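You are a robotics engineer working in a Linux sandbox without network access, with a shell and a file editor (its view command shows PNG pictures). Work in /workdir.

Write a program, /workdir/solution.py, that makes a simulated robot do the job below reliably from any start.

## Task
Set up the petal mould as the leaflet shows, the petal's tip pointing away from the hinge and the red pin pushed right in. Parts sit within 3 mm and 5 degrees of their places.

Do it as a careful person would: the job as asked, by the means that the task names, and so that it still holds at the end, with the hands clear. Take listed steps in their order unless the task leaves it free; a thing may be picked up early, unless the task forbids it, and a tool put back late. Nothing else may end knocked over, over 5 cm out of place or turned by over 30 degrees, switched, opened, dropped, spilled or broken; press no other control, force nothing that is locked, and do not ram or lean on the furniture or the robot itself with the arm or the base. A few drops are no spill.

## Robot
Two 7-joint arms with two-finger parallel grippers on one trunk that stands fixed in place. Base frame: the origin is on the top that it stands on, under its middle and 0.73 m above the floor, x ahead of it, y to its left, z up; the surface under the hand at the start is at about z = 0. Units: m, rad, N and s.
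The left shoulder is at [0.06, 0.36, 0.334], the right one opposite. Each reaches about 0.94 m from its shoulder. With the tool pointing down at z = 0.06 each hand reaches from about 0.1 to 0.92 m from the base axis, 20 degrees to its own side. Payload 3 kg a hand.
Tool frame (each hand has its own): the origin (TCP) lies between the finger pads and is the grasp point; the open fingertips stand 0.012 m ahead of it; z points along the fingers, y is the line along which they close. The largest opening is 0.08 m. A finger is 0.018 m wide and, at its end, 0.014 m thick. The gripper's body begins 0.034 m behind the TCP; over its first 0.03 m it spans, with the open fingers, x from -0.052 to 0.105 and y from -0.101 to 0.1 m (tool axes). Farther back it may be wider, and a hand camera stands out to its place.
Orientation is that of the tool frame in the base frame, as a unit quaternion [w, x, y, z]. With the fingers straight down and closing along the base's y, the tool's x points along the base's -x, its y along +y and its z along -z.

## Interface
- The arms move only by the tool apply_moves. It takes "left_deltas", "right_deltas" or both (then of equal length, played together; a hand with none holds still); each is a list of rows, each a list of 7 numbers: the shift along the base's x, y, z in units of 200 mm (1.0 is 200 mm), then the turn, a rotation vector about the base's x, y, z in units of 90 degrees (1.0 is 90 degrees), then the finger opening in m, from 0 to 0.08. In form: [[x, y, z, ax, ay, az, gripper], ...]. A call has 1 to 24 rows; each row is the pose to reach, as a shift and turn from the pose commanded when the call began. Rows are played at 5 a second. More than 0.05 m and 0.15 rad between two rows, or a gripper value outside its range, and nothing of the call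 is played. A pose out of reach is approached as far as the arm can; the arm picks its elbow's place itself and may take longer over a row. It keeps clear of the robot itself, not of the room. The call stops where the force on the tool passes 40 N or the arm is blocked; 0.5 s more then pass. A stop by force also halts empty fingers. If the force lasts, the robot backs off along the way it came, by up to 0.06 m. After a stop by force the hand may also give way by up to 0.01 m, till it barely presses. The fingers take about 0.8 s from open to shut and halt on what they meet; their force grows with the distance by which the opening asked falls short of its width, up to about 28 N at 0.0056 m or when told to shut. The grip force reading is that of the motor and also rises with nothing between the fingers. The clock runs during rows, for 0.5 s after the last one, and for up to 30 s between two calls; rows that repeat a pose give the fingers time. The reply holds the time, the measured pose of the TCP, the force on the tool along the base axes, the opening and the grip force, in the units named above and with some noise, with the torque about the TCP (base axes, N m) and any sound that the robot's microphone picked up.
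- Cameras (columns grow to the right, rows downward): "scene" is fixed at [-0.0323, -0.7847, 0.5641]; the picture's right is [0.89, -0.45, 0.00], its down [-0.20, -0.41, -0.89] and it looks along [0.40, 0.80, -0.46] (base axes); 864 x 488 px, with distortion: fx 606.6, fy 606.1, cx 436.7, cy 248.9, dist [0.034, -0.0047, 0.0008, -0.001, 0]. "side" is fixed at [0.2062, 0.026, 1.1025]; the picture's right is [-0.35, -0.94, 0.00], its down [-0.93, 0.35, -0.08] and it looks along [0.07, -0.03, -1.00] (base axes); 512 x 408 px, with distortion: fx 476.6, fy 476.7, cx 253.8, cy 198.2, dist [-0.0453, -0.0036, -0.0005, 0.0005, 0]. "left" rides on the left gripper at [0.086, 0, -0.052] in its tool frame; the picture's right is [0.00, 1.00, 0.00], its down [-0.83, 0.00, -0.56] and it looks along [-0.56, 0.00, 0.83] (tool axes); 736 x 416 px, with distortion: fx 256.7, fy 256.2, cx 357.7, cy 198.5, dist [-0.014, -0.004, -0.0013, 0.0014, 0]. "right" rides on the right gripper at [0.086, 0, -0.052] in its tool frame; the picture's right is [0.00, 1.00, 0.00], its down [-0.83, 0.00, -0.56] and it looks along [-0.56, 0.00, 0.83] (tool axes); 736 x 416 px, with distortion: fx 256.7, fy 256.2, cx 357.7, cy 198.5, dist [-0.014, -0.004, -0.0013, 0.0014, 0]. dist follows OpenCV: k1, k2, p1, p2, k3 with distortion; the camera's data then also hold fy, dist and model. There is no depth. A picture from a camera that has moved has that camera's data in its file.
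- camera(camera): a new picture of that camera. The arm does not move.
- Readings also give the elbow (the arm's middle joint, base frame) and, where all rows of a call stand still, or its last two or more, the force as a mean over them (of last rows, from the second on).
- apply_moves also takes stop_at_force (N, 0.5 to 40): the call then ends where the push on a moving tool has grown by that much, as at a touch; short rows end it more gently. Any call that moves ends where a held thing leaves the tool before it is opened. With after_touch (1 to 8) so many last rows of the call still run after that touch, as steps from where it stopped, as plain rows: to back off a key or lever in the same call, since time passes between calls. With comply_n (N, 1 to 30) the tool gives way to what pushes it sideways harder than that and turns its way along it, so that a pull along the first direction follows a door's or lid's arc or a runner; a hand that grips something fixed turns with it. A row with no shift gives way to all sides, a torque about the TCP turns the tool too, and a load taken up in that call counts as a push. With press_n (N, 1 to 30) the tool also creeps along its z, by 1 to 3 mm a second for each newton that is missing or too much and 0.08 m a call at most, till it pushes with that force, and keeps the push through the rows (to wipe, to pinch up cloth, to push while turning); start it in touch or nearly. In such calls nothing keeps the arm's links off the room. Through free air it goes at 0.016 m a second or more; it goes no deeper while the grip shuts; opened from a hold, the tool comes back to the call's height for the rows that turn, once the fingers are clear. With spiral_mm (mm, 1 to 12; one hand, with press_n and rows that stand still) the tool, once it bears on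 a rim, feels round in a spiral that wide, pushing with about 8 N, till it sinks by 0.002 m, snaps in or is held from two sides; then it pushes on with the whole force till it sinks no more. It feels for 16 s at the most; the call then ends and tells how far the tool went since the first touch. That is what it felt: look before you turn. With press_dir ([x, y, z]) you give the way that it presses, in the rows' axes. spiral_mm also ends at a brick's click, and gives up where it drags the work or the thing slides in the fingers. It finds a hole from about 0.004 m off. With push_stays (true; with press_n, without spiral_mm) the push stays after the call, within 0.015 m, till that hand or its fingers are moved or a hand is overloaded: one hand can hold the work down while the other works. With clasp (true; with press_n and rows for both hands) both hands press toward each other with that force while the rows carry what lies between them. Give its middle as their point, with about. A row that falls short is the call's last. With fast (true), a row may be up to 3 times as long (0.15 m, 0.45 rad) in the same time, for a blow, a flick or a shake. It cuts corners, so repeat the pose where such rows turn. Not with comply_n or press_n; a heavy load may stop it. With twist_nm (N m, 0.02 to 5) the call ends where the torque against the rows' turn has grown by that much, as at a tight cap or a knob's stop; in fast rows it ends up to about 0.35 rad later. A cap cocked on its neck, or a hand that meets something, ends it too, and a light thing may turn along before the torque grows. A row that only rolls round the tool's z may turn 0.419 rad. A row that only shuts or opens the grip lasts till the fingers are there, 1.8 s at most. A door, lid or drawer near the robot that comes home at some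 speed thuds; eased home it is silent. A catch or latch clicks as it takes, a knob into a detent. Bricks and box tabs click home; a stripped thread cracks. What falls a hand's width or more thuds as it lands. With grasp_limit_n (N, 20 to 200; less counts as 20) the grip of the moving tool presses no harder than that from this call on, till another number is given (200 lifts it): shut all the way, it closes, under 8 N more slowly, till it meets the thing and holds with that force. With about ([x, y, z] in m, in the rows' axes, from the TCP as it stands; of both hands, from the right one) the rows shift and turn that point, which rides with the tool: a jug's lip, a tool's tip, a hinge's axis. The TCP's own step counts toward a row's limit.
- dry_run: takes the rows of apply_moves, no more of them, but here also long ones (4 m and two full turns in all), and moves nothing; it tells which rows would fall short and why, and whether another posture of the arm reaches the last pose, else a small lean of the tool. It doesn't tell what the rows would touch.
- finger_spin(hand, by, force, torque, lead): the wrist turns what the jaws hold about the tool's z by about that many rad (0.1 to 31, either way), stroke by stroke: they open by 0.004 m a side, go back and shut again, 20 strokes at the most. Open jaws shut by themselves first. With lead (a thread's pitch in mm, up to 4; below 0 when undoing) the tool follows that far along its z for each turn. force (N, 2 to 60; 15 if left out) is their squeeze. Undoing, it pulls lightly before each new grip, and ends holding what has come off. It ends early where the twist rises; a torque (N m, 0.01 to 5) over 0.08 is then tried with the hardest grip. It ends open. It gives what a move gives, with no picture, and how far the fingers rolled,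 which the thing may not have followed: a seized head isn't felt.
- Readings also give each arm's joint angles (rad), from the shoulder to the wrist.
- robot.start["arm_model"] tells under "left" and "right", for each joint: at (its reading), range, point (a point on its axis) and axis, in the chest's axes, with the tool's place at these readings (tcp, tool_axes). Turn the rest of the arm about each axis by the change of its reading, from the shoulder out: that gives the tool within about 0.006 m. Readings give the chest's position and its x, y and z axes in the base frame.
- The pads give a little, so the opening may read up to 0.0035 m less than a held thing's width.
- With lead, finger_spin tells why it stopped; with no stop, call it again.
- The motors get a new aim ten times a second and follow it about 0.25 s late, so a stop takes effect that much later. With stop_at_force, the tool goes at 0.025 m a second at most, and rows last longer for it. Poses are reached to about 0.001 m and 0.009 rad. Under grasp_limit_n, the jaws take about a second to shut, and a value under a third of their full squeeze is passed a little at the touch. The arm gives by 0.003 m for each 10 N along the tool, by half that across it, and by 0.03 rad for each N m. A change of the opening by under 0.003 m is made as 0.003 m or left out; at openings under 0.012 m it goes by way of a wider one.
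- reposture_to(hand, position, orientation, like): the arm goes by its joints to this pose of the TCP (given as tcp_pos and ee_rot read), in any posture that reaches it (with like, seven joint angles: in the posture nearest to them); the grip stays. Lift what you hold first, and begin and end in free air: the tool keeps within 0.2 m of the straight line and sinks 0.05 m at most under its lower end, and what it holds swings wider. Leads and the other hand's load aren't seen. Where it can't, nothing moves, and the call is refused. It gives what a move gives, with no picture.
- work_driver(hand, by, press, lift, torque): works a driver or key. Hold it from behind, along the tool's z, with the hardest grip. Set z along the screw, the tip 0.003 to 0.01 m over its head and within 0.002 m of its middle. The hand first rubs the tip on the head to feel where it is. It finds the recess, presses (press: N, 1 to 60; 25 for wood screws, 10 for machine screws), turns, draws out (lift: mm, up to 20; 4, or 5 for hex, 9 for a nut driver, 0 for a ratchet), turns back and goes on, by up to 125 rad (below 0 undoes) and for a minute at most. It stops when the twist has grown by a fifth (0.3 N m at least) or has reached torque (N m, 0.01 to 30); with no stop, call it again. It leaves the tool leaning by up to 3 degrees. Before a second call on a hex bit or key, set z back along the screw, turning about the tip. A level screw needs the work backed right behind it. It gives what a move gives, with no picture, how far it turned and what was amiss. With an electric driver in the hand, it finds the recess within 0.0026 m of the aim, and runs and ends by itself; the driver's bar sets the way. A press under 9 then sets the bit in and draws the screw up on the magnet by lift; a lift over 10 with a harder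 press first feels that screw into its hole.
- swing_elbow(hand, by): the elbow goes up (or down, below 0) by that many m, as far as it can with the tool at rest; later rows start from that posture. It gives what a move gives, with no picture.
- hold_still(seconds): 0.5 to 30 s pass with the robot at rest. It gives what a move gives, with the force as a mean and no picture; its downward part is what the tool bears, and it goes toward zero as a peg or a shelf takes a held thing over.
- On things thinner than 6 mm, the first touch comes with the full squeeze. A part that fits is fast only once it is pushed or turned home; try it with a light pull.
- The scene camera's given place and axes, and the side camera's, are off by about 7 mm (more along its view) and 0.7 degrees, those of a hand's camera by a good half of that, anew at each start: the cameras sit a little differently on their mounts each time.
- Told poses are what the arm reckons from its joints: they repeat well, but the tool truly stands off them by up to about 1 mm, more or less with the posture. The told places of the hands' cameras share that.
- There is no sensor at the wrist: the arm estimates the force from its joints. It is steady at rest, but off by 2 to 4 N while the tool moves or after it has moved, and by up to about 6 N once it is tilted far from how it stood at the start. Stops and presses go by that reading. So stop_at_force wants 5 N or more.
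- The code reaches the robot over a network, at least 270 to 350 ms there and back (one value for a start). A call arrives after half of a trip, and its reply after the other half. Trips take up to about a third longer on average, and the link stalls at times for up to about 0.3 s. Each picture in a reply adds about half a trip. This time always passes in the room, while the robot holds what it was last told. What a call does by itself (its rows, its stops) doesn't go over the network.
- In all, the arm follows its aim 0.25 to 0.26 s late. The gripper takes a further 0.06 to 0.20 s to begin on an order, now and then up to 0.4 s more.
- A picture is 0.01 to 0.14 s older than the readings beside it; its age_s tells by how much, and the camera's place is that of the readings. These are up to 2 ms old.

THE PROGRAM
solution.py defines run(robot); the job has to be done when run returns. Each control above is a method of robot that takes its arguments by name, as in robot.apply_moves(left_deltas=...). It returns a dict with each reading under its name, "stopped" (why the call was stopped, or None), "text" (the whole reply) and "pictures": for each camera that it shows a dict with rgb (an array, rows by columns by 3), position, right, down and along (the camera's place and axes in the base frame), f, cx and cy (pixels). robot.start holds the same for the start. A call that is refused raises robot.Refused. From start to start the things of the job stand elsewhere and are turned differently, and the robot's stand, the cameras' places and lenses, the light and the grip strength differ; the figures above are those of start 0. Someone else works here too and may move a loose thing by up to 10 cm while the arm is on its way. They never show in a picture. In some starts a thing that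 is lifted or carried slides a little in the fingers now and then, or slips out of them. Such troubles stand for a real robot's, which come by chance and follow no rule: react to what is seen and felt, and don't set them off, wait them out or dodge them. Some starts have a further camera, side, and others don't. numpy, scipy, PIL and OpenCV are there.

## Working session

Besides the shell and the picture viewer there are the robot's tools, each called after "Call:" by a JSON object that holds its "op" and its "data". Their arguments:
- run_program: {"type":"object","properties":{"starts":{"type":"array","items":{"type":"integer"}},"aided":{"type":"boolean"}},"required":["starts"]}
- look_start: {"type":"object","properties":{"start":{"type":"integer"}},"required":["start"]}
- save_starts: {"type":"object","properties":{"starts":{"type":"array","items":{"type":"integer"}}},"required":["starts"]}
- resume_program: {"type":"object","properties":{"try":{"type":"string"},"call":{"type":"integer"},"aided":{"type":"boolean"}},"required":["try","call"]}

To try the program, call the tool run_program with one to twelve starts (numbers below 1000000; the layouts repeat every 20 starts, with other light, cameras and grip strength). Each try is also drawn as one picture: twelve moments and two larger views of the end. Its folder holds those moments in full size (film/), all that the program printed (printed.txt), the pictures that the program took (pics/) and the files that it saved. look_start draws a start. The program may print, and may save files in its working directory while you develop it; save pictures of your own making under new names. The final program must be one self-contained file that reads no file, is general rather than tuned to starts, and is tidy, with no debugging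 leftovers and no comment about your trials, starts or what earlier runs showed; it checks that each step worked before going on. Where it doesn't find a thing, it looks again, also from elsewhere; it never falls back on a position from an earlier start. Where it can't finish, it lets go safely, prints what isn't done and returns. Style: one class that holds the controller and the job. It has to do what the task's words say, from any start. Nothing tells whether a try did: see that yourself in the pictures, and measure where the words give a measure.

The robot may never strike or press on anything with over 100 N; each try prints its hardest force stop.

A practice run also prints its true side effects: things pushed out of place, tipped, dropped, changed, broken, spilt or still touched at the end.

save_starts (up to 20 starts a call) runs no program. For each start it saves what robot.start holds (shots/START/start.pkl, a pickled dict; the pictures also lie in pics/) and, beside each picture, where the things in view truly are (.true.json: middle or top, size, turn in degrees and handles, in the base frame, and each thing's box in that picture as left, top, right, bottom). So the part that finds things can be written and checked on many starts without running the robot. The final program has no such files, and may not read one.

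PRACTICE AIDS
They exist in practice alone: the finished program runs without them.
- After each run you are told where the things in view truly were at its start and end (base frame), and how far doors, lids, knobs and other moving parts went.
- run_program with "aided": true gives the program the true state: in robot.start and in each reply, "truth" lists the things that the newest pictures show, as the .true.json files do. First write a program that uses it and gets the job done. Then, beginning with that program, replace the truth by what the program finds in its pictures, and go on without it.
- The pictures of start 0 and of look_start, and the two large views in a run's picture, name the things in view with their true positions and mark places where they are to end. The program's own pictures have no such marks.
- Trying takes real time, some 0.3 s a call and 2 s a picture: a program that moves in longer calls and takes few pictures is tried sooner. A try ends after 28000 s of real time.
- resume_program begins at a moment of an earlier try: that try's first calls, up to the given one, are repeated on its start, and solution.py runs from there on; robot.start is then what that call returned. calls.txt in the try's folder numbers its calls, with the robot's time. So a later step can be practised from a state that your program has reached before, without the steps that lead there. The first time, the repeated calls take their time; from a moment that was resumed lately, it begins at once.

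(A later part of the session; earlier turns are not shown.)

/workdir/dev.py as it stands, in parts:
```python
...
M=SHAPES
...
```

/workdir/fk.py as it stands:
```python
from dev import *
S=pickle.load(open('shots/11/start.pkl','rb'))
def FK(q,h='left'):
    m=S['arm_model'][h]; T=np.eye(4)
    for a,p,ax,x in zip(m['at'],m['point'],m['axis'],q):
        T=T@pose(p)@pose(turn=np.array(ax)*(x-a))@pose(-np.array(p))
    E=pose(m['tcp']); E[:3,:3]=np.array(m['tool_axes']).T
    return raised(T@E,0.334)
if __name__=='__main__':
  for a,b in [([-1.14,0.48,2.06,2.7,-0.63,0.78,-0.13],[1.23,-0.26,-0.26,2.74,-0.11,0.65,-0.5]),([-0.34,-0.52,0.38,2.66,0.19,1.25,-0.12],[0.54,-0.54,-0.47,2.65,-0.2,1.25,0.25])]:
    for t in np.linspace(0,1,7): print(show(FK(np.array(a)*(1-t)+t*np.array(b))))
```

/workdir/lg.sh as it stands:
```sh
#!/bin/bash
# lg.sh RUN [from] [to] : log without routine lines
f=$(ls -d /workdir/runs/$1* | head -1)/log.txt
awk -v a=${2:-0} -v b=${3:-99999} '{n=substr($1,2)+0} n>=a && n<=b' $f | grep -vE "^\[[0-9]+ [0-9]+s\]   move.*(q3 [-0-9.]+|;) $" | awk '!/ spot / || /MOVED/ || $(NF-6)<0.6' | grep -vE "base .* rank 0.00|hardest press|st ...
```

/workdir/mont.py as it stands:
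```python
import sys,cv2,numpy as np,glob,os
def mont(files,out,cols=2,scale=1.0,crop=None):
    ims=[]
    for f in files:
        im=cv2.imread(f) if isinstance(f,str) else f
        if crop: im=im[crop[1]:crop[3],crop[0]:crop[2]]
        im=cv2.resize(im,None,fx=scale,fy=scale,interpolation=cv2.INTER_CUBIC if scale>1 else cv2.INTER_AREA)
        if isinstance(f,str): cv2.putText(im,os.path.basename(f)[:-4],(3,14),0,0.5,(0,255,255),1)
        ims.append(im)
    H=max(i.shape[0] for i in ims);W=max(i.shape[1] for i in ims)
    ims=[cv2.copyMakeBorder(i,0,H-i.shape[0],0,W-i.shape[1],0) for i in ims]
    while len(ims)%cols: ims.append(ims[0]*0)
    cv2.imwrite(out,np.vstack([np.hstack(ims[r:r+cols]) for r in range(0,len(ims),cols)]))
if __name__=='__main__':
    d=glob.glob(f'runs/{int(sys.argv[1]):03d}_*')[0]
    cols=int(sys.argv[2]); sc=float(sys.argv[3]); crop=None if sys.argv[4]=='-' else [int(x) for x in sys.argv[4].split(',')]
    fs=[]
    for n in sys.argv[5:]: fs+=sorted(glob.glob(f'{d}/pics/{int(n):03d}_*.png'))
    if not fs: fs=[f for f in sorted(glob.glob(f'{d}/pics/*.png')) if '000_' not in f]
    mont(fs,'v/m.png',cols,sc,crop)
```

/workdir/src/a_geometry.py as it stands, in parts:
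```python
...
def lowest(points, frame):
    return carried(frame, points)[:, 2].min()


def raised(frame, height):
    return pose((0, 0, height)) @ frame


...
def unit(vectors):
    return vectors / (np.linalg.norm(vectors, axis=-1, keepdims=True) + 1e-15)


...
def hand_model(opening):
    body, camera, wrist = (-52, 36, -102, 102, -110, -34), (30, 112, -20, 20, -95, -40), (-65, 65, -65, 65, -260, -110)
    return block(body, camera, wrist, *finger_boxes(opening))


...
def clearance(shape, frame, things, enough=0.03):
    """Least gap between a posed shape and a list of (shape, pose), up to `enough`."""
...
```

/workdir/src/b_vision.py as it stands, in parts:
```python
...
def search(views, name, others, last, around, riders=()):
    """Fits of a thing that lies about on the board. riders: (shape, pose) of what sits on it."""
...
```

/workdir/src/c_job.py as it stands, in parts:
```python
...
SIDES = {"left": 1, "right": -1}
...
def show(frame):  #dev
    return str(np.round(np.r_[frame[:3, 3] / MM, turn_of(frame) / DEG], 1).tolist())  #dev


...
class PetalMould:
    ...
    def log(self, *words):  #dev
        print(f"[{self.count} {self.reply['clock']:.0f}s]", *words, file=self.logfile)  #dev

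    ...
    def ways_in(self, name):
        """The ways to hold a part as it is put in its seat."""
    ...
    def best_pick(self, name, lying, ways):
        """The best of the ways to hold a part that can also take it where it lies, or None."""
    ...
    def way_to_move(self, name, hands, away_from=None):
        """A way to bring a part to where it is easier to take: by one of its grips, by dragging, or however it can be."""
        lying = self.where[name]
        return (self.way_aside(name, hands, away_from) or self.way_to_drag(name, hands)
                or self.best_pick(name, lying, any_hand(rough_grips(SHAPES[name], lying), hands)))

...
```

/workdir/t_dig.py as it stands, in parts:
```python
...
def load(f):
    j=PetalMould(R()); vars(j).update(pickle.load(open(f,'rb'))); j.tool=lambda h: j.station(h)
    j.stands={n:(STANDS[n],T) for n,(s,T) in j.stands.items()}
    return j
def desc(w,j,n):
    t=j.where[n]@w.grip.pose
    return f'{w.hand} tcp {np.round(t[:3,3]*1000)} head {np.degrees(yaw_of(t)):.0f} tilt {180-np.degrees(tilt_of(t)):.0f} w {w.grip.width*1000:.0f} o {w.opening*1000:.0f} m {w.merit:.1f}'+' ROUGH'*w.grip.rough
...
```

Call:
{"op": "run_program", "data": {"starts": [60,62,63,67]}}

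```text
start 60: the program ran to its end; ended at 1604 s after 478 calls; force stops 2, the hardest at 48 N; side effects: none; picture: runs/020_start60/film.png
truly, at the start (base frame, m): drain grid middle [0.365, 0.32, 0.023], turned -90.0 degrees; wire sieve plate middle [0.365, -0.26, 0.022], turned -90.0 degrees; petal deckle middle [0.527, 0.335, 0.018], turned 148.0 degrees; petal plunger middle [0.424, 0.035, 0.033], turned 84.0 degrees; press lever middle [0.433, -0.343, 0.03], turned -84.0 degrees; hinge pin middle [0.452, -0.07, 0.027], turned -90.0 degrees; iron weight middle [0.387, -0.123, 0.022], turned 161.0 degrees; petal mould leaflet middle [0.625, 0.03, 0.133], turned -90.0 degrees; blue craft board middle [0.35, 0.03, 0.014], turned -90.0 degrees; mould base middle [0.275, 0.035, 0.063], turned -90.0 degrees
truly, at the end (base frame, m): drain grid middle [0.274, 0.03, 0.033], turned -90.0 degrees; wire sieve plate middle [0.275, 0.03, 0.04], turned -90.0 degrees; petal deckle middle [0.275, 0.031, 0.053], turned -90.0 degrees; petal plunger middle [0.275, 0.03, 0.067], turned -90.0 degrees; press lever middle [0.334, -0.033, 0.017], turned -92.0 degrees; hinge pin middle [0.452, -0.07, 0.027], turned -90.0 degrees; iron weight middle [0.387, -0.123, 0.022], turned 161.0 degrees; mould base middle [0.275, 0.035, 0.063], turned -90.0 degrees; blue craft board middle [0.35, 0.03, 0.014], turned -90.0 degrees; petal mould leaflet middle [0.625, 0.03, 0.133], turned -90.0 degrees
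Stopped: the lever could not be put in. Not in place: lever, pin, weight

start 62: the program ran to its end; ended at 300 s after 120 calls; force stops 0; side effects: none; picture: runs/020_start62/film.png
truly, at the start (base frame, m): drain grid middle [0.365, 0.32, 0.023], turned -90.0 degrees; wire sieve plate middle [0.365, -0.26, 0.022], turned -90.0 degrees; petal deckle middle [0.525, 0.361, 0.018], turned -39.0 degrees; petal plunger middle [0.312, 0.206, 0.033], turned -173.0 degrees; press lever middle [0.493, -0.314, 0.03], turned -135.0 degrees; hinge pin middle [0.452, -0.07, 0.027], turned -90.0 degrees; iron weight middle [0.39, 0.01, 0.022], turned 81.0 degrees; petal mould leaflet middle [0.628, 0.002, 0.133], turned -91.0 degrees; blue craft board middle [0.35, 0.03, 0.014], turned -90.0 degrees; mould base middle [0.275, 0.035, 0.063], turned -90.0 degrees
truly, at the end (base frame, m): drain grid middle [0.275, 0.03, 0.033], turned -90.0 degrees; wire sieve plate middle [0.279, 0.03, 0.048], turned -90.0 degrees; petal deckle middle [0.525, 0.361, 0.018], turned -39.0 degrees; petal plunger middle [0.316, 0.23, 0.033], turned -180.0 degrees; press lever middle [0.493, -0.314, 0.03], turned -135.0 degrees; hinge pin middle [0.452, -0.07, 0.027], turned -90.0 degrees; iron weight middle [0.418, 0.071, 0.022], turned 83.0 degrees; mould base middle [0.275, 0.035, 0.063], turned -90.0 degrees; blue craft board middle [0.35, 0.03, 0.014], turned -90.0 degrees; petal mould leaflet middle [0.628, 0.002, 0.133], turned -91.0 degrees
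Stopped: there is no room to take the sieve. Not in place: sieve, deckle, plunger, lever, pin, weight

start 63: the program ran to its end; ended at 1154 s after 477 calls; force stops 3, the hardest at 54 N; side effects: none; picture: runs/020_start63/film.png
truly, at the start (base frame, m): drain grid middle [0.365, 0.27, 0.023], turned -90.0 degrees; wire sieve plate middle [0.365, -0.31, 0.022], turned -90.0 degrees; petal deckle middle [0.51, 0.326, 0.019], turned 134.0 degrees; petal plunger middle [0.393, 0.107, 0.033], turned 119.0 degrees; press lever middle [0.463, -0.294, 0.03], turned 66.0 degrees; hinge pin middle [0.452, -0.12, 0.027], turned -90.0 degrees; iron weight middle [0.413, -0.02, 0.022], turned 148.0 degrees; petal mould leaflet middle [0.627, -0.009, 0.133], turned -90.0 degrees; blue craft board middle [0.35, -0.02, 0.014], turned -90.0 degrees; mould base middle [0.275, -0.015, 0.063], turned -90.0 degrees
truly, at the end (base frame, m): drain grid middle [0.275, -0.02, 0.033], turned 90.0 degrees; wire sieve plate middle [0.275, -0.021, 0.04], turned 90.0 degrees; petal deckle middle [0.276, -0.02, 0.053], turned -90.0 degrees; petal plunger middle [0.276, -0.02, 0.067], turned -91.0 degrees; press lever middle [0.275, -0.007, 0.112], turned -90.0 degrees; hinge pin middle [0.27, 0.084, 0.1], turned -90.0 degrees; iron weight middle [0.478, -0.022, 0.022], turned 150.0 degrees; mould base middle [0.275, -0.015, 0.063], turned -90.0 degrees; blue craft board middle [0.35, -0.02, 0.014], turned -90.0 degrees; petal mould leaflet middle [0.627, -0.009, 0.133], turned -90.0 degrees
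Stopped: there is no room to take the pin. Not in place: pin, weight

start 67: the program ran to its end; ended at 681 s after 291 calls; force stops 0; side effects: none; picture: runs/020_start67/film.png
truly, at the start (base frame, m): drain grid middle [0.365, 0.32, 0.023], turned -90.0 degrees; wire sieve plate middle [0.365, -0.26, 0.022], turned -90.0 degrees; petal deckle middle [0.498, 0.392, 0.019], turned -46.0 degrees; petal plunger middle [0.439, 0.075, 0.033], turned 55.0 degrees; press lever middle [0.479, -0.334, 0.03], turned 93.0 degrees; hinge pin middle [0.452, -0.07, 0.027], turned -90.0 degrees; iron weight middle [0.431, 0.24, 0.022], turned -94.0 degrees; petal mould leaflet middle [0.625, 0.03, 0.133], turned -90.0 degrees; blue craft board middle [0.35, 0.03, 0.014], turned -90.0 degrees; mould base middle [0.275, 0.035, 0.063], turned -90.0 degrees
truly, at the end (base frame, m): drain grid middle [0.275, 0.03, 0.033], turned -90.0 degrees; wire sieve plate middle [0.275, 0.03, 0.04], turned -90.0 degrees; petal deckle middle [0.418, 0.205, 0.035], turned -65.0 degrees; petal plunger middle [0.439, 0.075, 0.033], turned 55.0 degrees; press lever middle [0.479, -0.334, 0.03], turned 93.0 degrees; hinge pin middle [0.452, -0.07, 0.027], turned -90.0 degrees; iron weight middle [0.431, 0.24, 0.022], turned -94.0 degrees; mould base middle [0.275, 0.035, 0.063], turned -90.0 degrees; blue craft board middle [0.35, 0.03, 0.014], turned -90.0 degrees; petal mould leaflet middle [0.625, 0.03, 0.133], turned -90.0 degrees
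Stopped: the deckle could not be put in. Not in place: deckle, plunger, lever, pin, weight
```

```bash
cd /workdir; cat > ev.sh <<'EOF'
#!/bin/bash
# ev.sh RUN... : only the notable events
for r in "$@"; do for d in /workdir/runs/$r*; do echo "== $(basename $d)"; ./lg.sh $(basename $d) 2>/dev/null | awk '/ inspect /{ for(i=1;i<=NF;i++) if($i=="r" && $(i+1)<0.55) print; next} / short /{ gsub(/[][]/,""); if ($3>2) print; next} /left the tool|blocked|passed its|TEXT|aside|no way|refused|MOVED|pinched|NOTE|ROUGH| spot .* r 0\.[0-4]| check .* e 0\.[0-4]| held .* e 0\.[0-4]/' | sed -E 's/ err \[[^]]*\] F \[[^]]*\]//; s/; the commanded.*//; s/\.[0-9]([],])/\1/g; s/ e 0.* MOVED/ M/; s/\(the read.*//; s/(spot [a-z]+) [0-9]+/\1/; s/STOP row [0-9]+ +//' | grep -v "heard: thud" | awk '!(/ M$/ && $1<30)' | cut -c1-110; done; done
EOF
./ev.sh 020_start62 020_start67 020_start63
```

```text
== 020_start62
63 NOTE dropping sieve [281,30,68,0,0,90]
71 spot sieve [280,45,29,-10,-15,88] r 0.58 M
76 spot weight [397,72,9,0,0,-1] r 0.82 M
83 aside weight [417,70,9,0,0,0]
100 spot plunger [313,206,8,0,0,-173] r 0.76 M
107 aside plunger [317,230,9,0,0,180]
== 020_start67
62 NOTE dropping sieve [353,-25,89,0,-0,90]
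70 spot sieve [351,-29,13,11,12,90] r 0.81 M
74 NOTE drag sieve [ 30. -52.   0.]
84 spot sieve [378,-68,8,0,0,89] r 0.88 M
93 NOTE drag sieve [ -1. -40.   0.]
142 NOTE dropping deckle [422,207,59,-0,-0,-68]
150 spot weight [420,195,18,-20,15,-3] r 0.33 M
150 spot weight [418,192,19,2,1,-0] r 0.32 M
150 spot deckle [419,207,30,34,-21,-65] r 0.67 M
155 NOTE drag deckle [ 8. -6.  0.]
165 spot weight [708,262,9,0,0,0] r 0.30 e 0.31 c 0.99 s 1.00 
165 spot deckle [422,206,25,23,-9,-65] r 0.74 M
170 no way down left [414,169,77,92,147,42]
174 spot weight [431,238,9,0,0,0] r 0.47 e 0.85 c 0.62 s 0.67 
179 no way down left [414,169,77,92,147,42]
188 no way down left [414,169,78,92,147,43]
197 no way down left [414,169,78,92,147,43]
206 no way down left [414,169,77,92,147,42]
215 no way down left [414,169,77,92,147,42]
224 no way down left [414,169,77,92,147,42]
233 no way down left [414,169,77,92,147,43]
242 no way down left [414,169,77,92,147,42]
251 no way down left [414,169,77,92,147,43]
260 no way down left [414,169,78,92,147,42]
269 no way down left [414,169,77,92,147,43]
278 no way down left [414,169,77,92,147,42]
287 no way down left [414,169,77,92,147,42]
== 020_start63
38 NOTE dropping grid [354,37,88,0,-0,89]
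46 spot grid [351,35,24,-2,-5,93] r 0.83 M
57 aside weight [480,-22,9,0,0,0]
70 way grid right [-65,-0,13,0,-178,-8] 0.072 -0.29 ROUGH
77 spot grid [351,45,27,-2,-6,93] r 0.42 M
86 aside grid False
86 NOTE put aside grid [0,0,2,-2,-0,0] [280,217,9,0,0,60]
87 move left 10 [378,500,278,-0,-164,-1] w 0.08 force on the tool passed its limit at 46 N (the
102 move left 10 [378,500,279,-1,-164,-2] w 0.08 force on the tool passed its limit at 54 N (the rea
146 NOTE dropping sieve [292,-19,71,-0,-0,90]
154 spot sieve [289,-19,47,-13,-15,86] r 0.83 M
154 way sieve right [-2,-0,5,0,-176,-28] 0.071 0.68 ROUGH
164 aside sieve False
164 NOTE put aside sieve [0,0,8,-15,-0,0] [340,-202,9,0,0,0]
178 spot sieve [340,-202,9,0,0,-0] r 0.88 M
220 aside deckle [460,317,9,0,0,60]
242 NOTE dropping deckle [402,197,50,-0,0,5]
250 spot deckle [401,195,13,10,-0,6] r 0.73 M
260 aside deckle [440,237,9,0,0,60]
273 move left 10 [379,500,278,-0,-164,-1] w 0.08 force on the tool passed its limit at 45 N (
318 NOTE dropping plunger [372,50,60,-0,0,-172]
326 spot plunger [377,62,11,-10,0,-170] r 0.75 M
331 spot plunger [374,53,15,-12,0,-168] r 0.76 M
351 move left 17 [354,220,244,-30,-163,-2] w 0.08 arm was blocked (forearm on something out
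351 TEXT the left forearm leant on something,up to 44 N
354 TEXT the left forearm leant on something,up to 22 N
356 TEXT the left forearm leant on something,up to 20 N
358 TEXT the left forearm leant on something,up to 11 N
359 TEXT the left forearm leant on something,up to 17 N
360 TEXT the left forearm leant on something,up to 14 N
362 TEXT the left forearm leant on something,up to 14 N
363 TEXT the left forearm leant on something,up to 10 N
363 aside lever [460,-302,9,0,0,120]
364 TEXT the left forearm leant on something,up to 13 N
366 TEXT the left forearm leant on something,up to 13 N
367 TEXT the left forearm leant on something,up to 6 N
368 TEXT the left forearm leant on something,up to 6 N
369 TEXT the left forearm leant on something,up to 9 N
370 move left 7 [354,221,244,-29,-163,-3] w 0.08 arm was blocked (forearm on something out
370 TEXT the left forearm leant on something,up to 34 N
371 TEXT the left forearm leant on something,up to 13 N
373 TEXT the left forearm leant on something,up to 6 N
400 move left 7 [354,225,245,-28,-163,-3] w 0.08 arm was blocked (forearm on something outside); 
400 TEXT the left forearm leant on something,up to 62 N
403 TEXT the left forearm leant on something,up to 22 N
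404 TEXT the left forearm leant on something,up to 20 N
406 TEXT the left forearm leant on something,up to 21 N
408 TEXT the left forearm leant on something,up to 20 N
409 TEXT the left forearm leant on something,up to 15 N
410 TEXT the left forearm leant on something,up to 16 N
412 TEXT the left forearm leant on something,up to 11 N
413 TEXT the left forearm leant on something,up to 10 N
414 TEXT the left forearm leant on something,up to 15 N
414 no way down right [333,-40,83,179,0,0]
414 NOTE dropping pin [451,-119,47,0,-0,0]
415 TEXT the left forearm leant on something,up to 9 N
416 TEXT the left forearm leant on something,up to 9 N
417 TEXT the left forearm leant on something,up to 9 N
418 TEXT the left forearm leant on something,up to 18 N
419 TEXT the left forearm leant on something,up to 18 N
420 TEXT the left forearm leant on something,up to 18 N
422 TEXT the left forearm leant on something,up to 13 N
423 move left 6 [353,227,246,-27,-163,-3] w 0.08 arm was blocked
423 TEXT the left forearm leant on something,up to 36 N
425 spot pin [453,-119,27,0,0,-0] r 0.76 M
426 TEXT the left forearm leant on something,up to 7 N
449 move left 13 [353,228,246,-27,-163,-4] w 0.08 arm was blocked (forearm on something o
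449 TEXT the left forearm leant on something,up to 15 N
449 no way down right [270,85,171,122,-121,10]
449 no way right [380,-324,280,0,-165,0]
449 no way left [380,296,280,0,-165,0]
450 move left 13 [353,230,245,-27,-163,-4] w 0.08 arm was blocked (forearm on something ou
450 TEXT the left forearm leant on something,up to 28 N
450 no way down right [265,72,161,-121,132,0]
451 move left 13 [353,232,244,-27,-163,-4] w 0.08 arm was blocked (forearm on something o
451 TEXT the left forearm leant on something,up to 29 N
451 no way down right [270,85,171,122,-121,10]
451 no way right [380,-324,280,0,-165,0]
451 no way left [380,296,280,0,-165,0]
452 move left 12 [353,233,244,-27,-163,-5] w 0.08 arm was blocked (forearm on something ou
452 TEXT the left forearm leant on something,up to 25 N
452 no way down right [265,72,161,-121,132,0]
453 move left 12 [353,234,244,-28,-163,-5] w 0.08 arm was blocked (forearm on something outs
453 TEXT the left forearm leant on something,up to 35 N
453 no way down right [270,85,171,122,-121,10]
453 no way right [380,-324,280,0,-165,0]
453 no way left [380,296,280,0,-165,0]
454 move left 12 [352,236,243,-28,-163,-5] w 0.08 arm was blocked (forearm on something out
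454 TEXT the left forearm leant on something,up to 30 N
454 no way down right [265,72,161,-121,132,0]
454 no way right [380,-324,280,0,-165,0]
454 no way left [380,296,280,0,-165,0]
456 spot leaflet [532,-11,0,0,0,0] r 0.67 M
456 spot pin [191,73,27,0,0,-15] r 0.40 M
456 spot pin [183,71,27,0,0,-31] r 0.32 M
456 spot weight [354,-127,86,29,0,0] r 0.28 M
456 spot weight [161,41,90,2,-2,0] r 0.40 M
456 NOTE looking for pin
457 TEXT the left forearm leant on something,up to 14 N
458 TEXT the left forearm leant on something,up to 6 N
460 spot pin [227,67,17,0,0,-6] r 0.44 e 0.62 c 1.00 s 0.42 
461 move left 17 [367,236,265,-28,-162,-3] w 0.08 arm was blocked
461 TEXT the left forearm leant on something,up to 32 N
463 way pin right [-32,0,6,0,160,0] 0.034 1.19 ROUGH
467 move left 12 [368,253,266,-26,-162,-3] w 0.08 arm was blocked (forearm on something outs
467 TEXT the left forearm leant on something,up to 32 N
468 TEXT the left forearm leant on something,up to 7 N
471 spot pin [271,84,99,-22,0,-0] r 0.18 M
474 move left 6 [369,256,266,-24,-162,-3] w 0.08 arm was blocked (forearm on something outside
474 TEXT the left forearm leant on something,up to 25 N
476 spot pin [222,-10,13,11,-17,-88] r 0.50 M
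477 move left 6 [370,259,267,-21,-163,-3] w 0.08 arm was blocked (forearm on something outs
477 TEXT the left forearm leant on something,up to 31 N
```

```bash
cd /workdir && ./ev.sh 020_start60
```

```text
== 020_start60
35 NOTE dropping grid [352,105,82,0,0,89]
43 spot grid [353,104,14,11,11,88] r 0.82 M
51 NOTE drag grid [51. 86.  0.]
66 spot grid [402,186,8,0,-0,90] r 0.90 M
67 move left 10 [379,549,280,0,-164,0] w 0.0798 force on the tool passed its limit at 40 N (t
110 NOTE dropping sieve [359,-169,54,0,-0,89]
118 spot sieve [341,-167,14,-3,3,97] r 0.85 M
154 aside deckle [472,347,9,0,0,90]
176 NOTE dropping deckle [386,192,58,-0,0,2]
184 spot deckle [383,191,12,-14,-3,2] r 0.67 M
202 aside deckle [412,187,9,0,0,-30]
213 move left 10 [378,550,277,-0,-164,-2] w 0.0798 force on the tool passed its limit at 48 N (the
252 NOTE dropping plunger [396,32,55,-0,-0,17]
260 spot plunger [393,32,8,0,0,17] r 0.84 M
292 spot lever [431,-343,8,-0,-0,-84] r 0.92 M
304 NOTE dropping lever [365,-33,153,-0,0,-88]
313 spot lever [345,-10,9,0,0,-92] r 0.69 M
319 spot lever [352,-25,27,5,5,87] r 0.36 M
330 spot lever [352,-24,26,5,5,87] r 0.34 M
340 spot lever [342,-45,20,17,16,86] r 0.41 M
344 spot lever [345,-57,24,21,-21,-90] r 0.34 M
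347 spot lever [345,-16,9,0,0,-92] r 0.62 M
352 spot lever [343,-44,21,15,15,87] r 0.44 M
356 spot lever [345,-58,25,20,-21,-90] r 0.35 M
360 spot lever [344,-45,9,0,0,-92] r 0.80 M
360 way lever right [93,2,41,-127,-127,0] 0.024 1.81 ROUGH
365 spot lever [343,-44,23,-18,18,-90] r 0.42 M
369 spot lever [339,-62,13,-3,4,-92] r 0.35 M
372 spot lever [344,-45,9,0,0,-92] r 0.62 M
372 way lever right [93,2,41,127,127,0] 0.024 1.81 ROUGH
377 spot lever [343,-39,23,-19,18,-90] r 0.44 M
381 spot lever [341,-55,8,0,0,-92] r 0.37 M
385 spot lever [343,-45,9,0,0,-92] r 0.67 M
385 way lever right [93,-2,41,-127,127,0] 0.024 1.81 ROUGH
389 spot lever [333,-52,29,5,-5,-91] r 0.34 M
392 way lever right [93,-2,41,-127,127,0] 0.024 1.81 ROUGH
396 spot lever [334,-43,28,5,-5,-91] r 0.35 M
399 way lever right [93,-2,42,116,-116,20] 0.024 1.48 ROUGH
403 spot lever [333,-52,30,5,-5,-91] r 0.32 M
406 way lever right [93,-2,42,116,-116,20] 0.024 1.48 ROUGH
410 spot lever [334,-50,29,5,-5,-92] r 0.35 M
413 way lever left [93,-2,41,-127,127,0] 0.024 1.45 ROUGH
418 spot lever [340,-35,8,0,0,88] r 0.30 M
423 way lever left [93,-2,41,-127,127,0] 0.024 1.45 ROUGH
428 spot lever [340,-35,8,0,0,-92] r 0.32 M
432 way lever left [93,2,41,-127,-127,0] 0.024 1.45 ROUGH
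438 spot lever [339,-31,14,16,16,86] r 0.44 M
442 check [-1,-2,-1,-0,-0,0] r 0.41 e 0.46 c 0.94 s 0.82
451 spot lever [344,-29,9,0,0,-92] r 0.85 M
451 way lever left [93,2,41,-127,-127,0] 0.024 1.53 ROUGH
457 spot lever [341,-44,23,-21,23,-90] r 0.47 M
461 spot lever [347,-24,13,-11,-11,87] r 0.37 M
465 spot lever [344,-45,9,0,0,-92] r 0.76 M
465 way lever right [93,0,41,116,116,-20] 0.024 1.41 ROUGH
470 spot lever [344,-38,24,-17,17,-90] r 0.43 M
474 spot lever [345,-47,29,22,-23,-89] r 0.36 M
478 spot lever [344,-28,9,0,0,-92] r 0.86 M
```

```bash
cd /workdir && ls runs/020_start63/film | head -20; grep -E "^\[(33[5-9]|34[0-9]|35[0-2]) " runs/020_start63/log.txt | grep -E "move|squared|refused" | sed -E 's/ err \[[^]]*\] F \[[^]]*\]//; s/, /,/g' | cut -c1-190; python3 - <<'EOF'
import cv2,glob,numpy as np
from mont import mont
fs=sorted(glob.glob('runs/020_start63/film/*'))
ims=[cv2.resize(cv2.imread(f),(864,488)) for f in (fs[0],fs[-1])]+[cv2.resize(cv2.imread(f'runs/020_start60/pics/000_scene.png'),(864,488)) if glob.glob('runs/020_start60/pics/000_scene.png') else cv2.imread('start0/pics/000_scene.png'),cv2.imread('shots/3/pics/'+[f.split('/')[-1] for f in glob.glob('shots/3/pics/*left.png')][0])]
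ims=[cv2.resize(i,(864,488)) for i in ims]
mont(ims,'v/m.png',2)
EOF
```

```text
00_0s.png
01_53s.png
02_85s.png
03_123s.png
04_194s.png
05_267s.png
06_355s.png
07_454s.png
08_565s.png
09_704s.png
10_920s.png
11_1154s.png
[336 799s]   move left 1 [379.4,53.8,55.9,169.1,-51.2,-11.2] w 0.0175 q [1.11,0.34,-0.32,2.49,0.48,0.46,-3.37] elbow [162,211,606] ; 
[337 801s]   move left 4 [379.8,53.7,76.5,169.1,-51.2,-11.2] w 0.0175 q [1.13,0.28,-0.35,2.5,0.42,0.5,-3.32] elbow [154,226,617] ; 
[338 803s]   move left 4 [380.0,53.8,106.1,169.1,-51.2,-11.2] w 0.0175 q [1.15,0.19,-0.38,2.52,0.33,0.56,-3.25] elbow [143,250,630] ; 
[339 806s]   move left 15 [351.9,-19.9,139.8,-165.5,-67.4,-0.4] w 0.0175 q [1.53,0.17,-0.59,2.46,0.16,0.57,-1.57] elbow [111,240,634] ; 
[341 809s]   move left 6 [275.2,-20.6,117.1,-165.7,-66.9,-1.8] w 0.0175 q [1.61,0.13,-0.53,2.6,0.1,0.46,-1.38] elbow [97,248,638] ; 
[343 812s]   move left 4 [275.6,-20.8,109.6,-165.4,-66.7,-2.1] w 0.0175 q [1.61,0.16,-0.52,2.59,0.12,0.44,-1.39] elbow [97,239,635] ; 
[344 814s]   move left 4 [274.9,-21.0,83.2,-165.6,-66.8,-2.0] w 0.0175 q [1.61,0.24,-0.49,2.58,0.25,0.38,-1.48] elbow [94,212,623] ; 
[346 816s]   move left 1 [275.2,-21.0,81.9,-165.6,-66.8,-2.0] w 0.0293 q [1.6,0.25,-0.49,2.58,0.26,0.37,-1.49] elbow [94,211,623] ; 
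[347 818s]   move left 5 [275.2,-20.7,122.3,-165.7,-66.9,-2.0] w 0.0293 q [1.65,0.11,-0.57,2.6,0.08,0.47,-1.36] elbow [96,252,640] ; 
[348 819s]   move left 1 [275.2,-20.7,122.2,-165.6,-66.8,-2.0] w 0.08 q [1.65,0.11,-0.56,2.6,0.08,0.47,-1.36] elbow [96,252,640] ; 
[349 822s]   move left 10 [274.2,-21.8,134.5,-122.2,-121.7,-10.4] w 0.08 q [1.7,0.13,-0.61,2.5,-0.0,0.7,-0.48] elbow [93,247,639] ; 
[351 827s]   move left 17 [354.0,220.2,244.1,-30.2,-163.7,-2.9] w 0.08 q [1.19,-0.58,-0.77,2.7,-0.36,1.16,0.39] elbow [68,495,631] ; stopped in row 14 (left hand): the arm was blocked (forea
```

View /workdir/v/m.png

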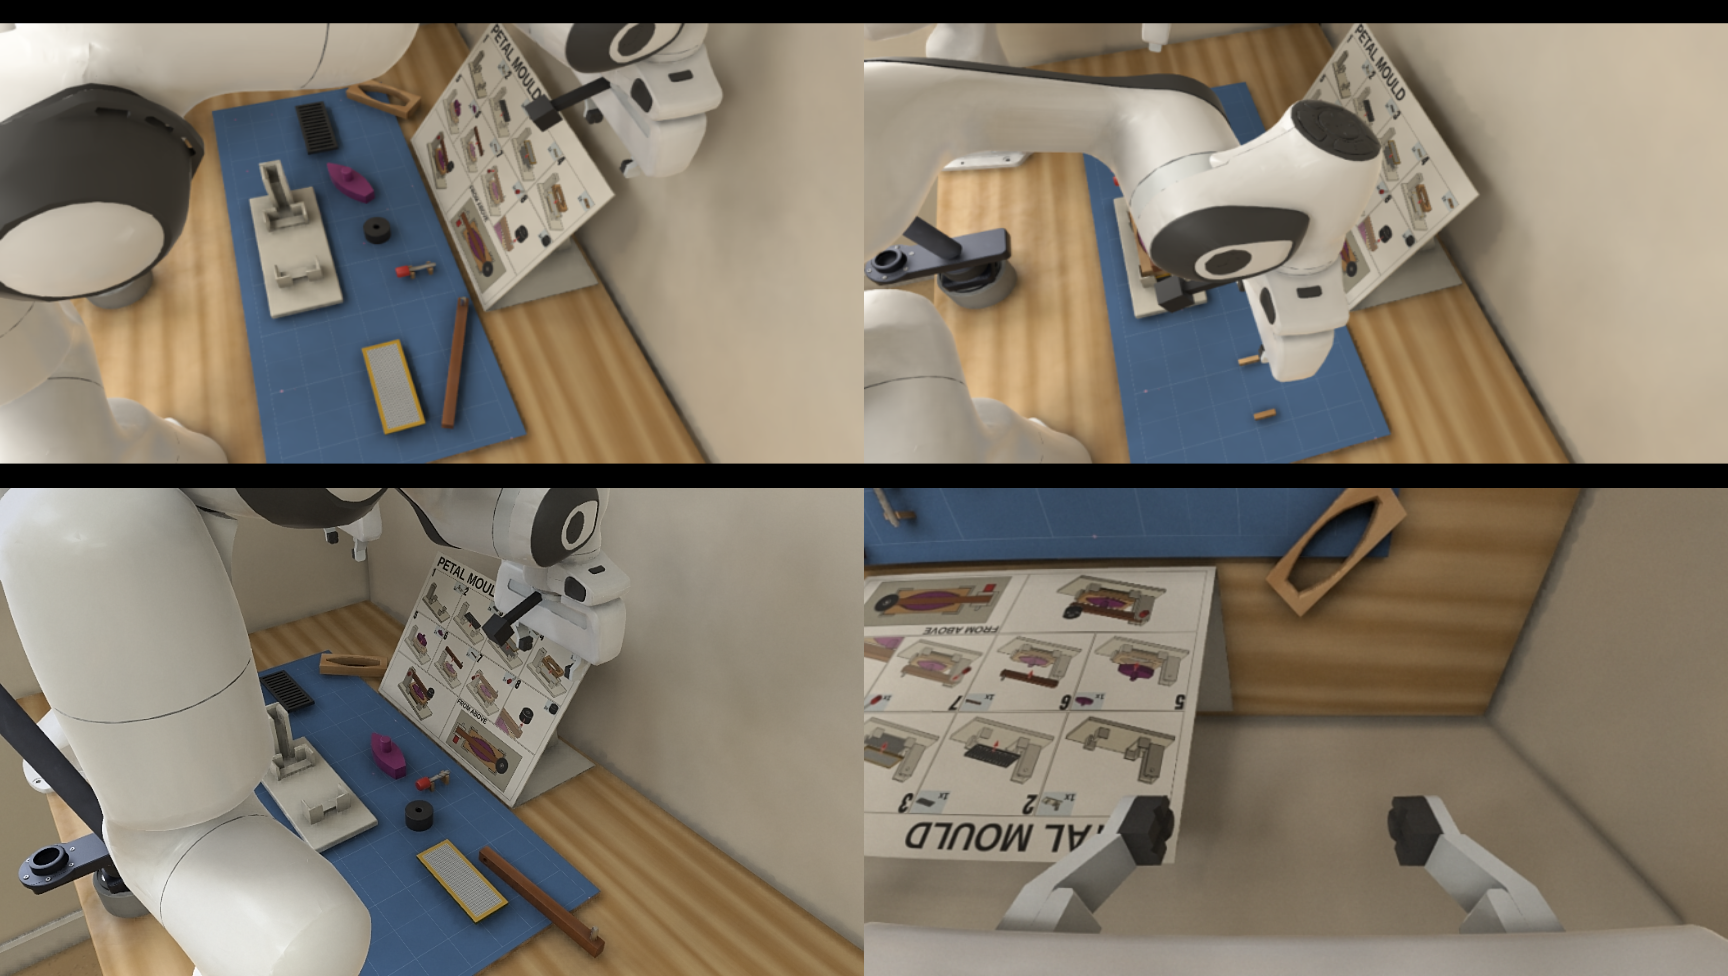

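```bash
cd /workdir; python3 - <<'EOF'
import re,glob,numpy as np
for d in sorted(glob.glob('runs/01[5-9]_*')+glob.glob('runs/02*')):
    rows=[]
    for l in open(d+'/log.txt'):
        m=re.search(r'^\[(\d+).*move left \d+ (\[.*?\]).* q (\[.*?\]) elbow (\[.*?\])',l)
        if m: rows.append((int(m[1]),eval(m[2]),eval(m[3]),eval(m[4])))
    if not rows: continue
    k=int(np.argmax([r[3][1] for r in rows])); r=rows[k]
    if r[3][1]>440: print(d[5:],r[0],'tcp',np.round(r[1][:3]),'q',r[2][:3],'from',rows[k-1][2][:3],'ey',r[3][1])
EOF
cat > t.py <<'EOF'
from t_dig import *
j=load(sorted(glob.glob('runs/020_start67/state*.pkl'),key=lambda f:int(f.split('state')[1][:-4]))[3+3])
n='deckle'; w=j.best_pick(n,j.where[n],j.ways_in(n)); print(show(j.where[n]),desc(w,j,n))
g=j.where[n]@raised(w.grip.pose,0.04)
for h in (0,0.02,0.05,0.09): print({k:round(1000*clearance(hand_model(0.07),raised(g,h),[(M[k],T)])) for k,T in j.where.items()})
EOF
python3 t.py
```

```text
015_start46 149 tcp [380. 352. 280.] q [0.54, -0.55, -0.5] from [1.18, -0.0, -0.16] ey 446
015_start55 120 tcp [380. 347. 280.] q [0.58, -0.56, -0.52] from [1.2, -0.0, -0.19] ey 453
017_start38 142 tcp [380. 347. 280.] q [0.73, -0.61, -0.67] from [1.42, -0.0, -0.4] ey 484
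017_start72 322 tcp [380. 346. 280.] q [0.62, -0.57, -0.56] from [1.01, -0.28, -0.6] ey 460
019_start52 128 tcp [380. 346. 280.] q [0.52, -0.54, -0.46] from [1.14, -0.0, -0.12] ey 442
019_start72 128 tcp [379. 345. 280.] q [0.59, -0.56, -0.52] from [1.24, -0.0, -0.23] ey 454
020_start63 351 tcp [354. 220. 244.] q [1.19, -0.58, -0.77] from [1.7, 0.13, -0.61] ey 495Traceback (most recent call last):
  File "/workdir/t.py", line 3, in <module>
    n='deckle'; w=j.best_pick(n,j.where[n],j.ways_in(n)); print(show(j.where[n]),desc(w,j,n))
                                                                                 ~~~~^^^^^^^
  File "/workdir/t_dig.py", line 9, in desc
    t=j.where[n]@w.grip.pose
                 ^^^^^^
AttributeError: 'NoneType' object has no attribute 'grip'
```

```bash
cd /workdir && cat > t.py <<'EOF'
from t_dig import *
from fk import FK
import re
# joint-space ways back to the station from logged postures
res=[]
for d in sorted(glob.glob('runs/01[5-9]_*')+glob.glob('runs/020_start6[027]')):
    last={}
    for l in open(d+'/log.txt'):
        m=re.search(r'^\[(\d+).*move (left|right) \d+ (\[.*?\]).* q (\[.*?\]) elbow',l)
        if not m: continue
        h,t,q=m[2],eval(m[3]),np.array(eval(m[4]))
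        if abs(t[0]-380)<3 and abs(t[2]-280)<3 and h in last and last[h][0][2]>120 and abs(last[h][0][1]-t[1])>60:
            q0=last[h][1]; q1=np.array([q[0]+q[2]+0.3,-0.56,-0.3,q[3],-0.15,q[5],0.1+(q[0]+q[2])])
            P=np.array([FK(q0*(1-s)+s*q1,h) for s in np.linspace(0,1,11)])
            a,b=P[0,:3,3],P[-1,:3,3]; dev=[np.linalg.norm(np.cross(p-a,unit(b-a))) for p in P[:,:3,3]]
            low=min(lowest(hand_model(0.08).sparse,T) for T in P)-lowest(hand_model(0.08).sparse,P[0])
            Q=[q0*(1-s)+s*q1 for s in np.linspace(0,1,11)]
            ey=max(0.36-0.316*np.sin(x[1])*np.sin(x[0])-0.0825*np.sin(x[0]+x[2]) for x in Q) if h=='left' else 0
            res.append((max(dev),low,P[:,0,3].max(),ey))
        last[h]=(t,q)
res=np.array(res)*1000; print(len(res),'dev,sink,maxx,ey  min',res.min(0),'max',res.max(0))
fs=sorted(glob.glob('runs/020_start67/state*.pkl'),key=lambda f:int(f.split('state')[1][:-4]))
j=load(fs[-1])
n='deckle'; w=j.best_pick(n,j.where[n],j.ways_in(n)) or j.way_to_move(n,SIDES); print(show(j.where[n]),desc(w,j,n))
g=j.where[n]@raised(w.grip.pose,0.04)
for h in (0,0.02,0.05,0.09): print({k:round(1000*clearance(hand_model(0.07),raised(g,h),[(M[k],T)])) for k,T in j.where.items()})
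EOF
python3 t.py; ./lg.sh 020_start67 160 190
```

```text
318 dev,sink,maxx,ey  min [  2.3  -69.41 381.33   0.  ] max [ 77.69   0.   447.45 423.14]
[422.44 206.51  25.58 -65.07  23.98] left tcp [428. 179.  39.] head 119 tilt 28 w 56 o 64 m 2.3
{'base': -1, 'leaflet': 30, 'plunger': 30, 'pin': 30, 'lever': 30, 'deckle': 25, 'weight': 30}
{'base': 4, 'leaflet': 30, 'plunger': 30, 'pin': 30, 'lever': 30, 'deckle': 30, 'weight': 30}
{'base': 13, 'leaflet': 30, 'plunger': 30, 'pin': 30, 'lever': 30, 'deckle': 30, 'weight': 30}
{'base': 30, 'leaflet': 30, 'plunger': 30, 'pin': 30, 'lever': 30, 'deckle': 30, 'weight': 30}
165 spot weight 164 [708.9,262.2,9,0,0,0.3] r 0.30 e 0.31 c 0.99 s 1.00 
165 spot deckle 164 [422.4,206.5,25.2,23.6,-9.6,-65] r 0.74 e 0.88 c 1.00 s 0.82 MOVED
165 state saved
165 way deckle left [26,0,17.5,0,-170,0] 0.064 2.2 
170 no way down left [414.3,169.6,77,92.3,147.8,42.7]
174 spot weight 173 [431.4,238.9,9,0,0,0.6] r 0.47 e 0.85 c 0.62 s 0.67 
174 state saved
174 way deckle left [26,0,17.5,0,-170,0] 0.064 1.75 
179 no way down left [414.1,169.6,77,92.3,147.8,42.9]
183 spot weight 183 [431.5,241.7,9,0,0,1] r 0.56 e 0.64 c 1.00 s 0.59 
183 state saved
183 way deckle left [26,0,17.5,0,-170,0] 0.064 1.24 
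188 no way down left [414.2,169.5,78.7,92.2,147.8,43.1]
```

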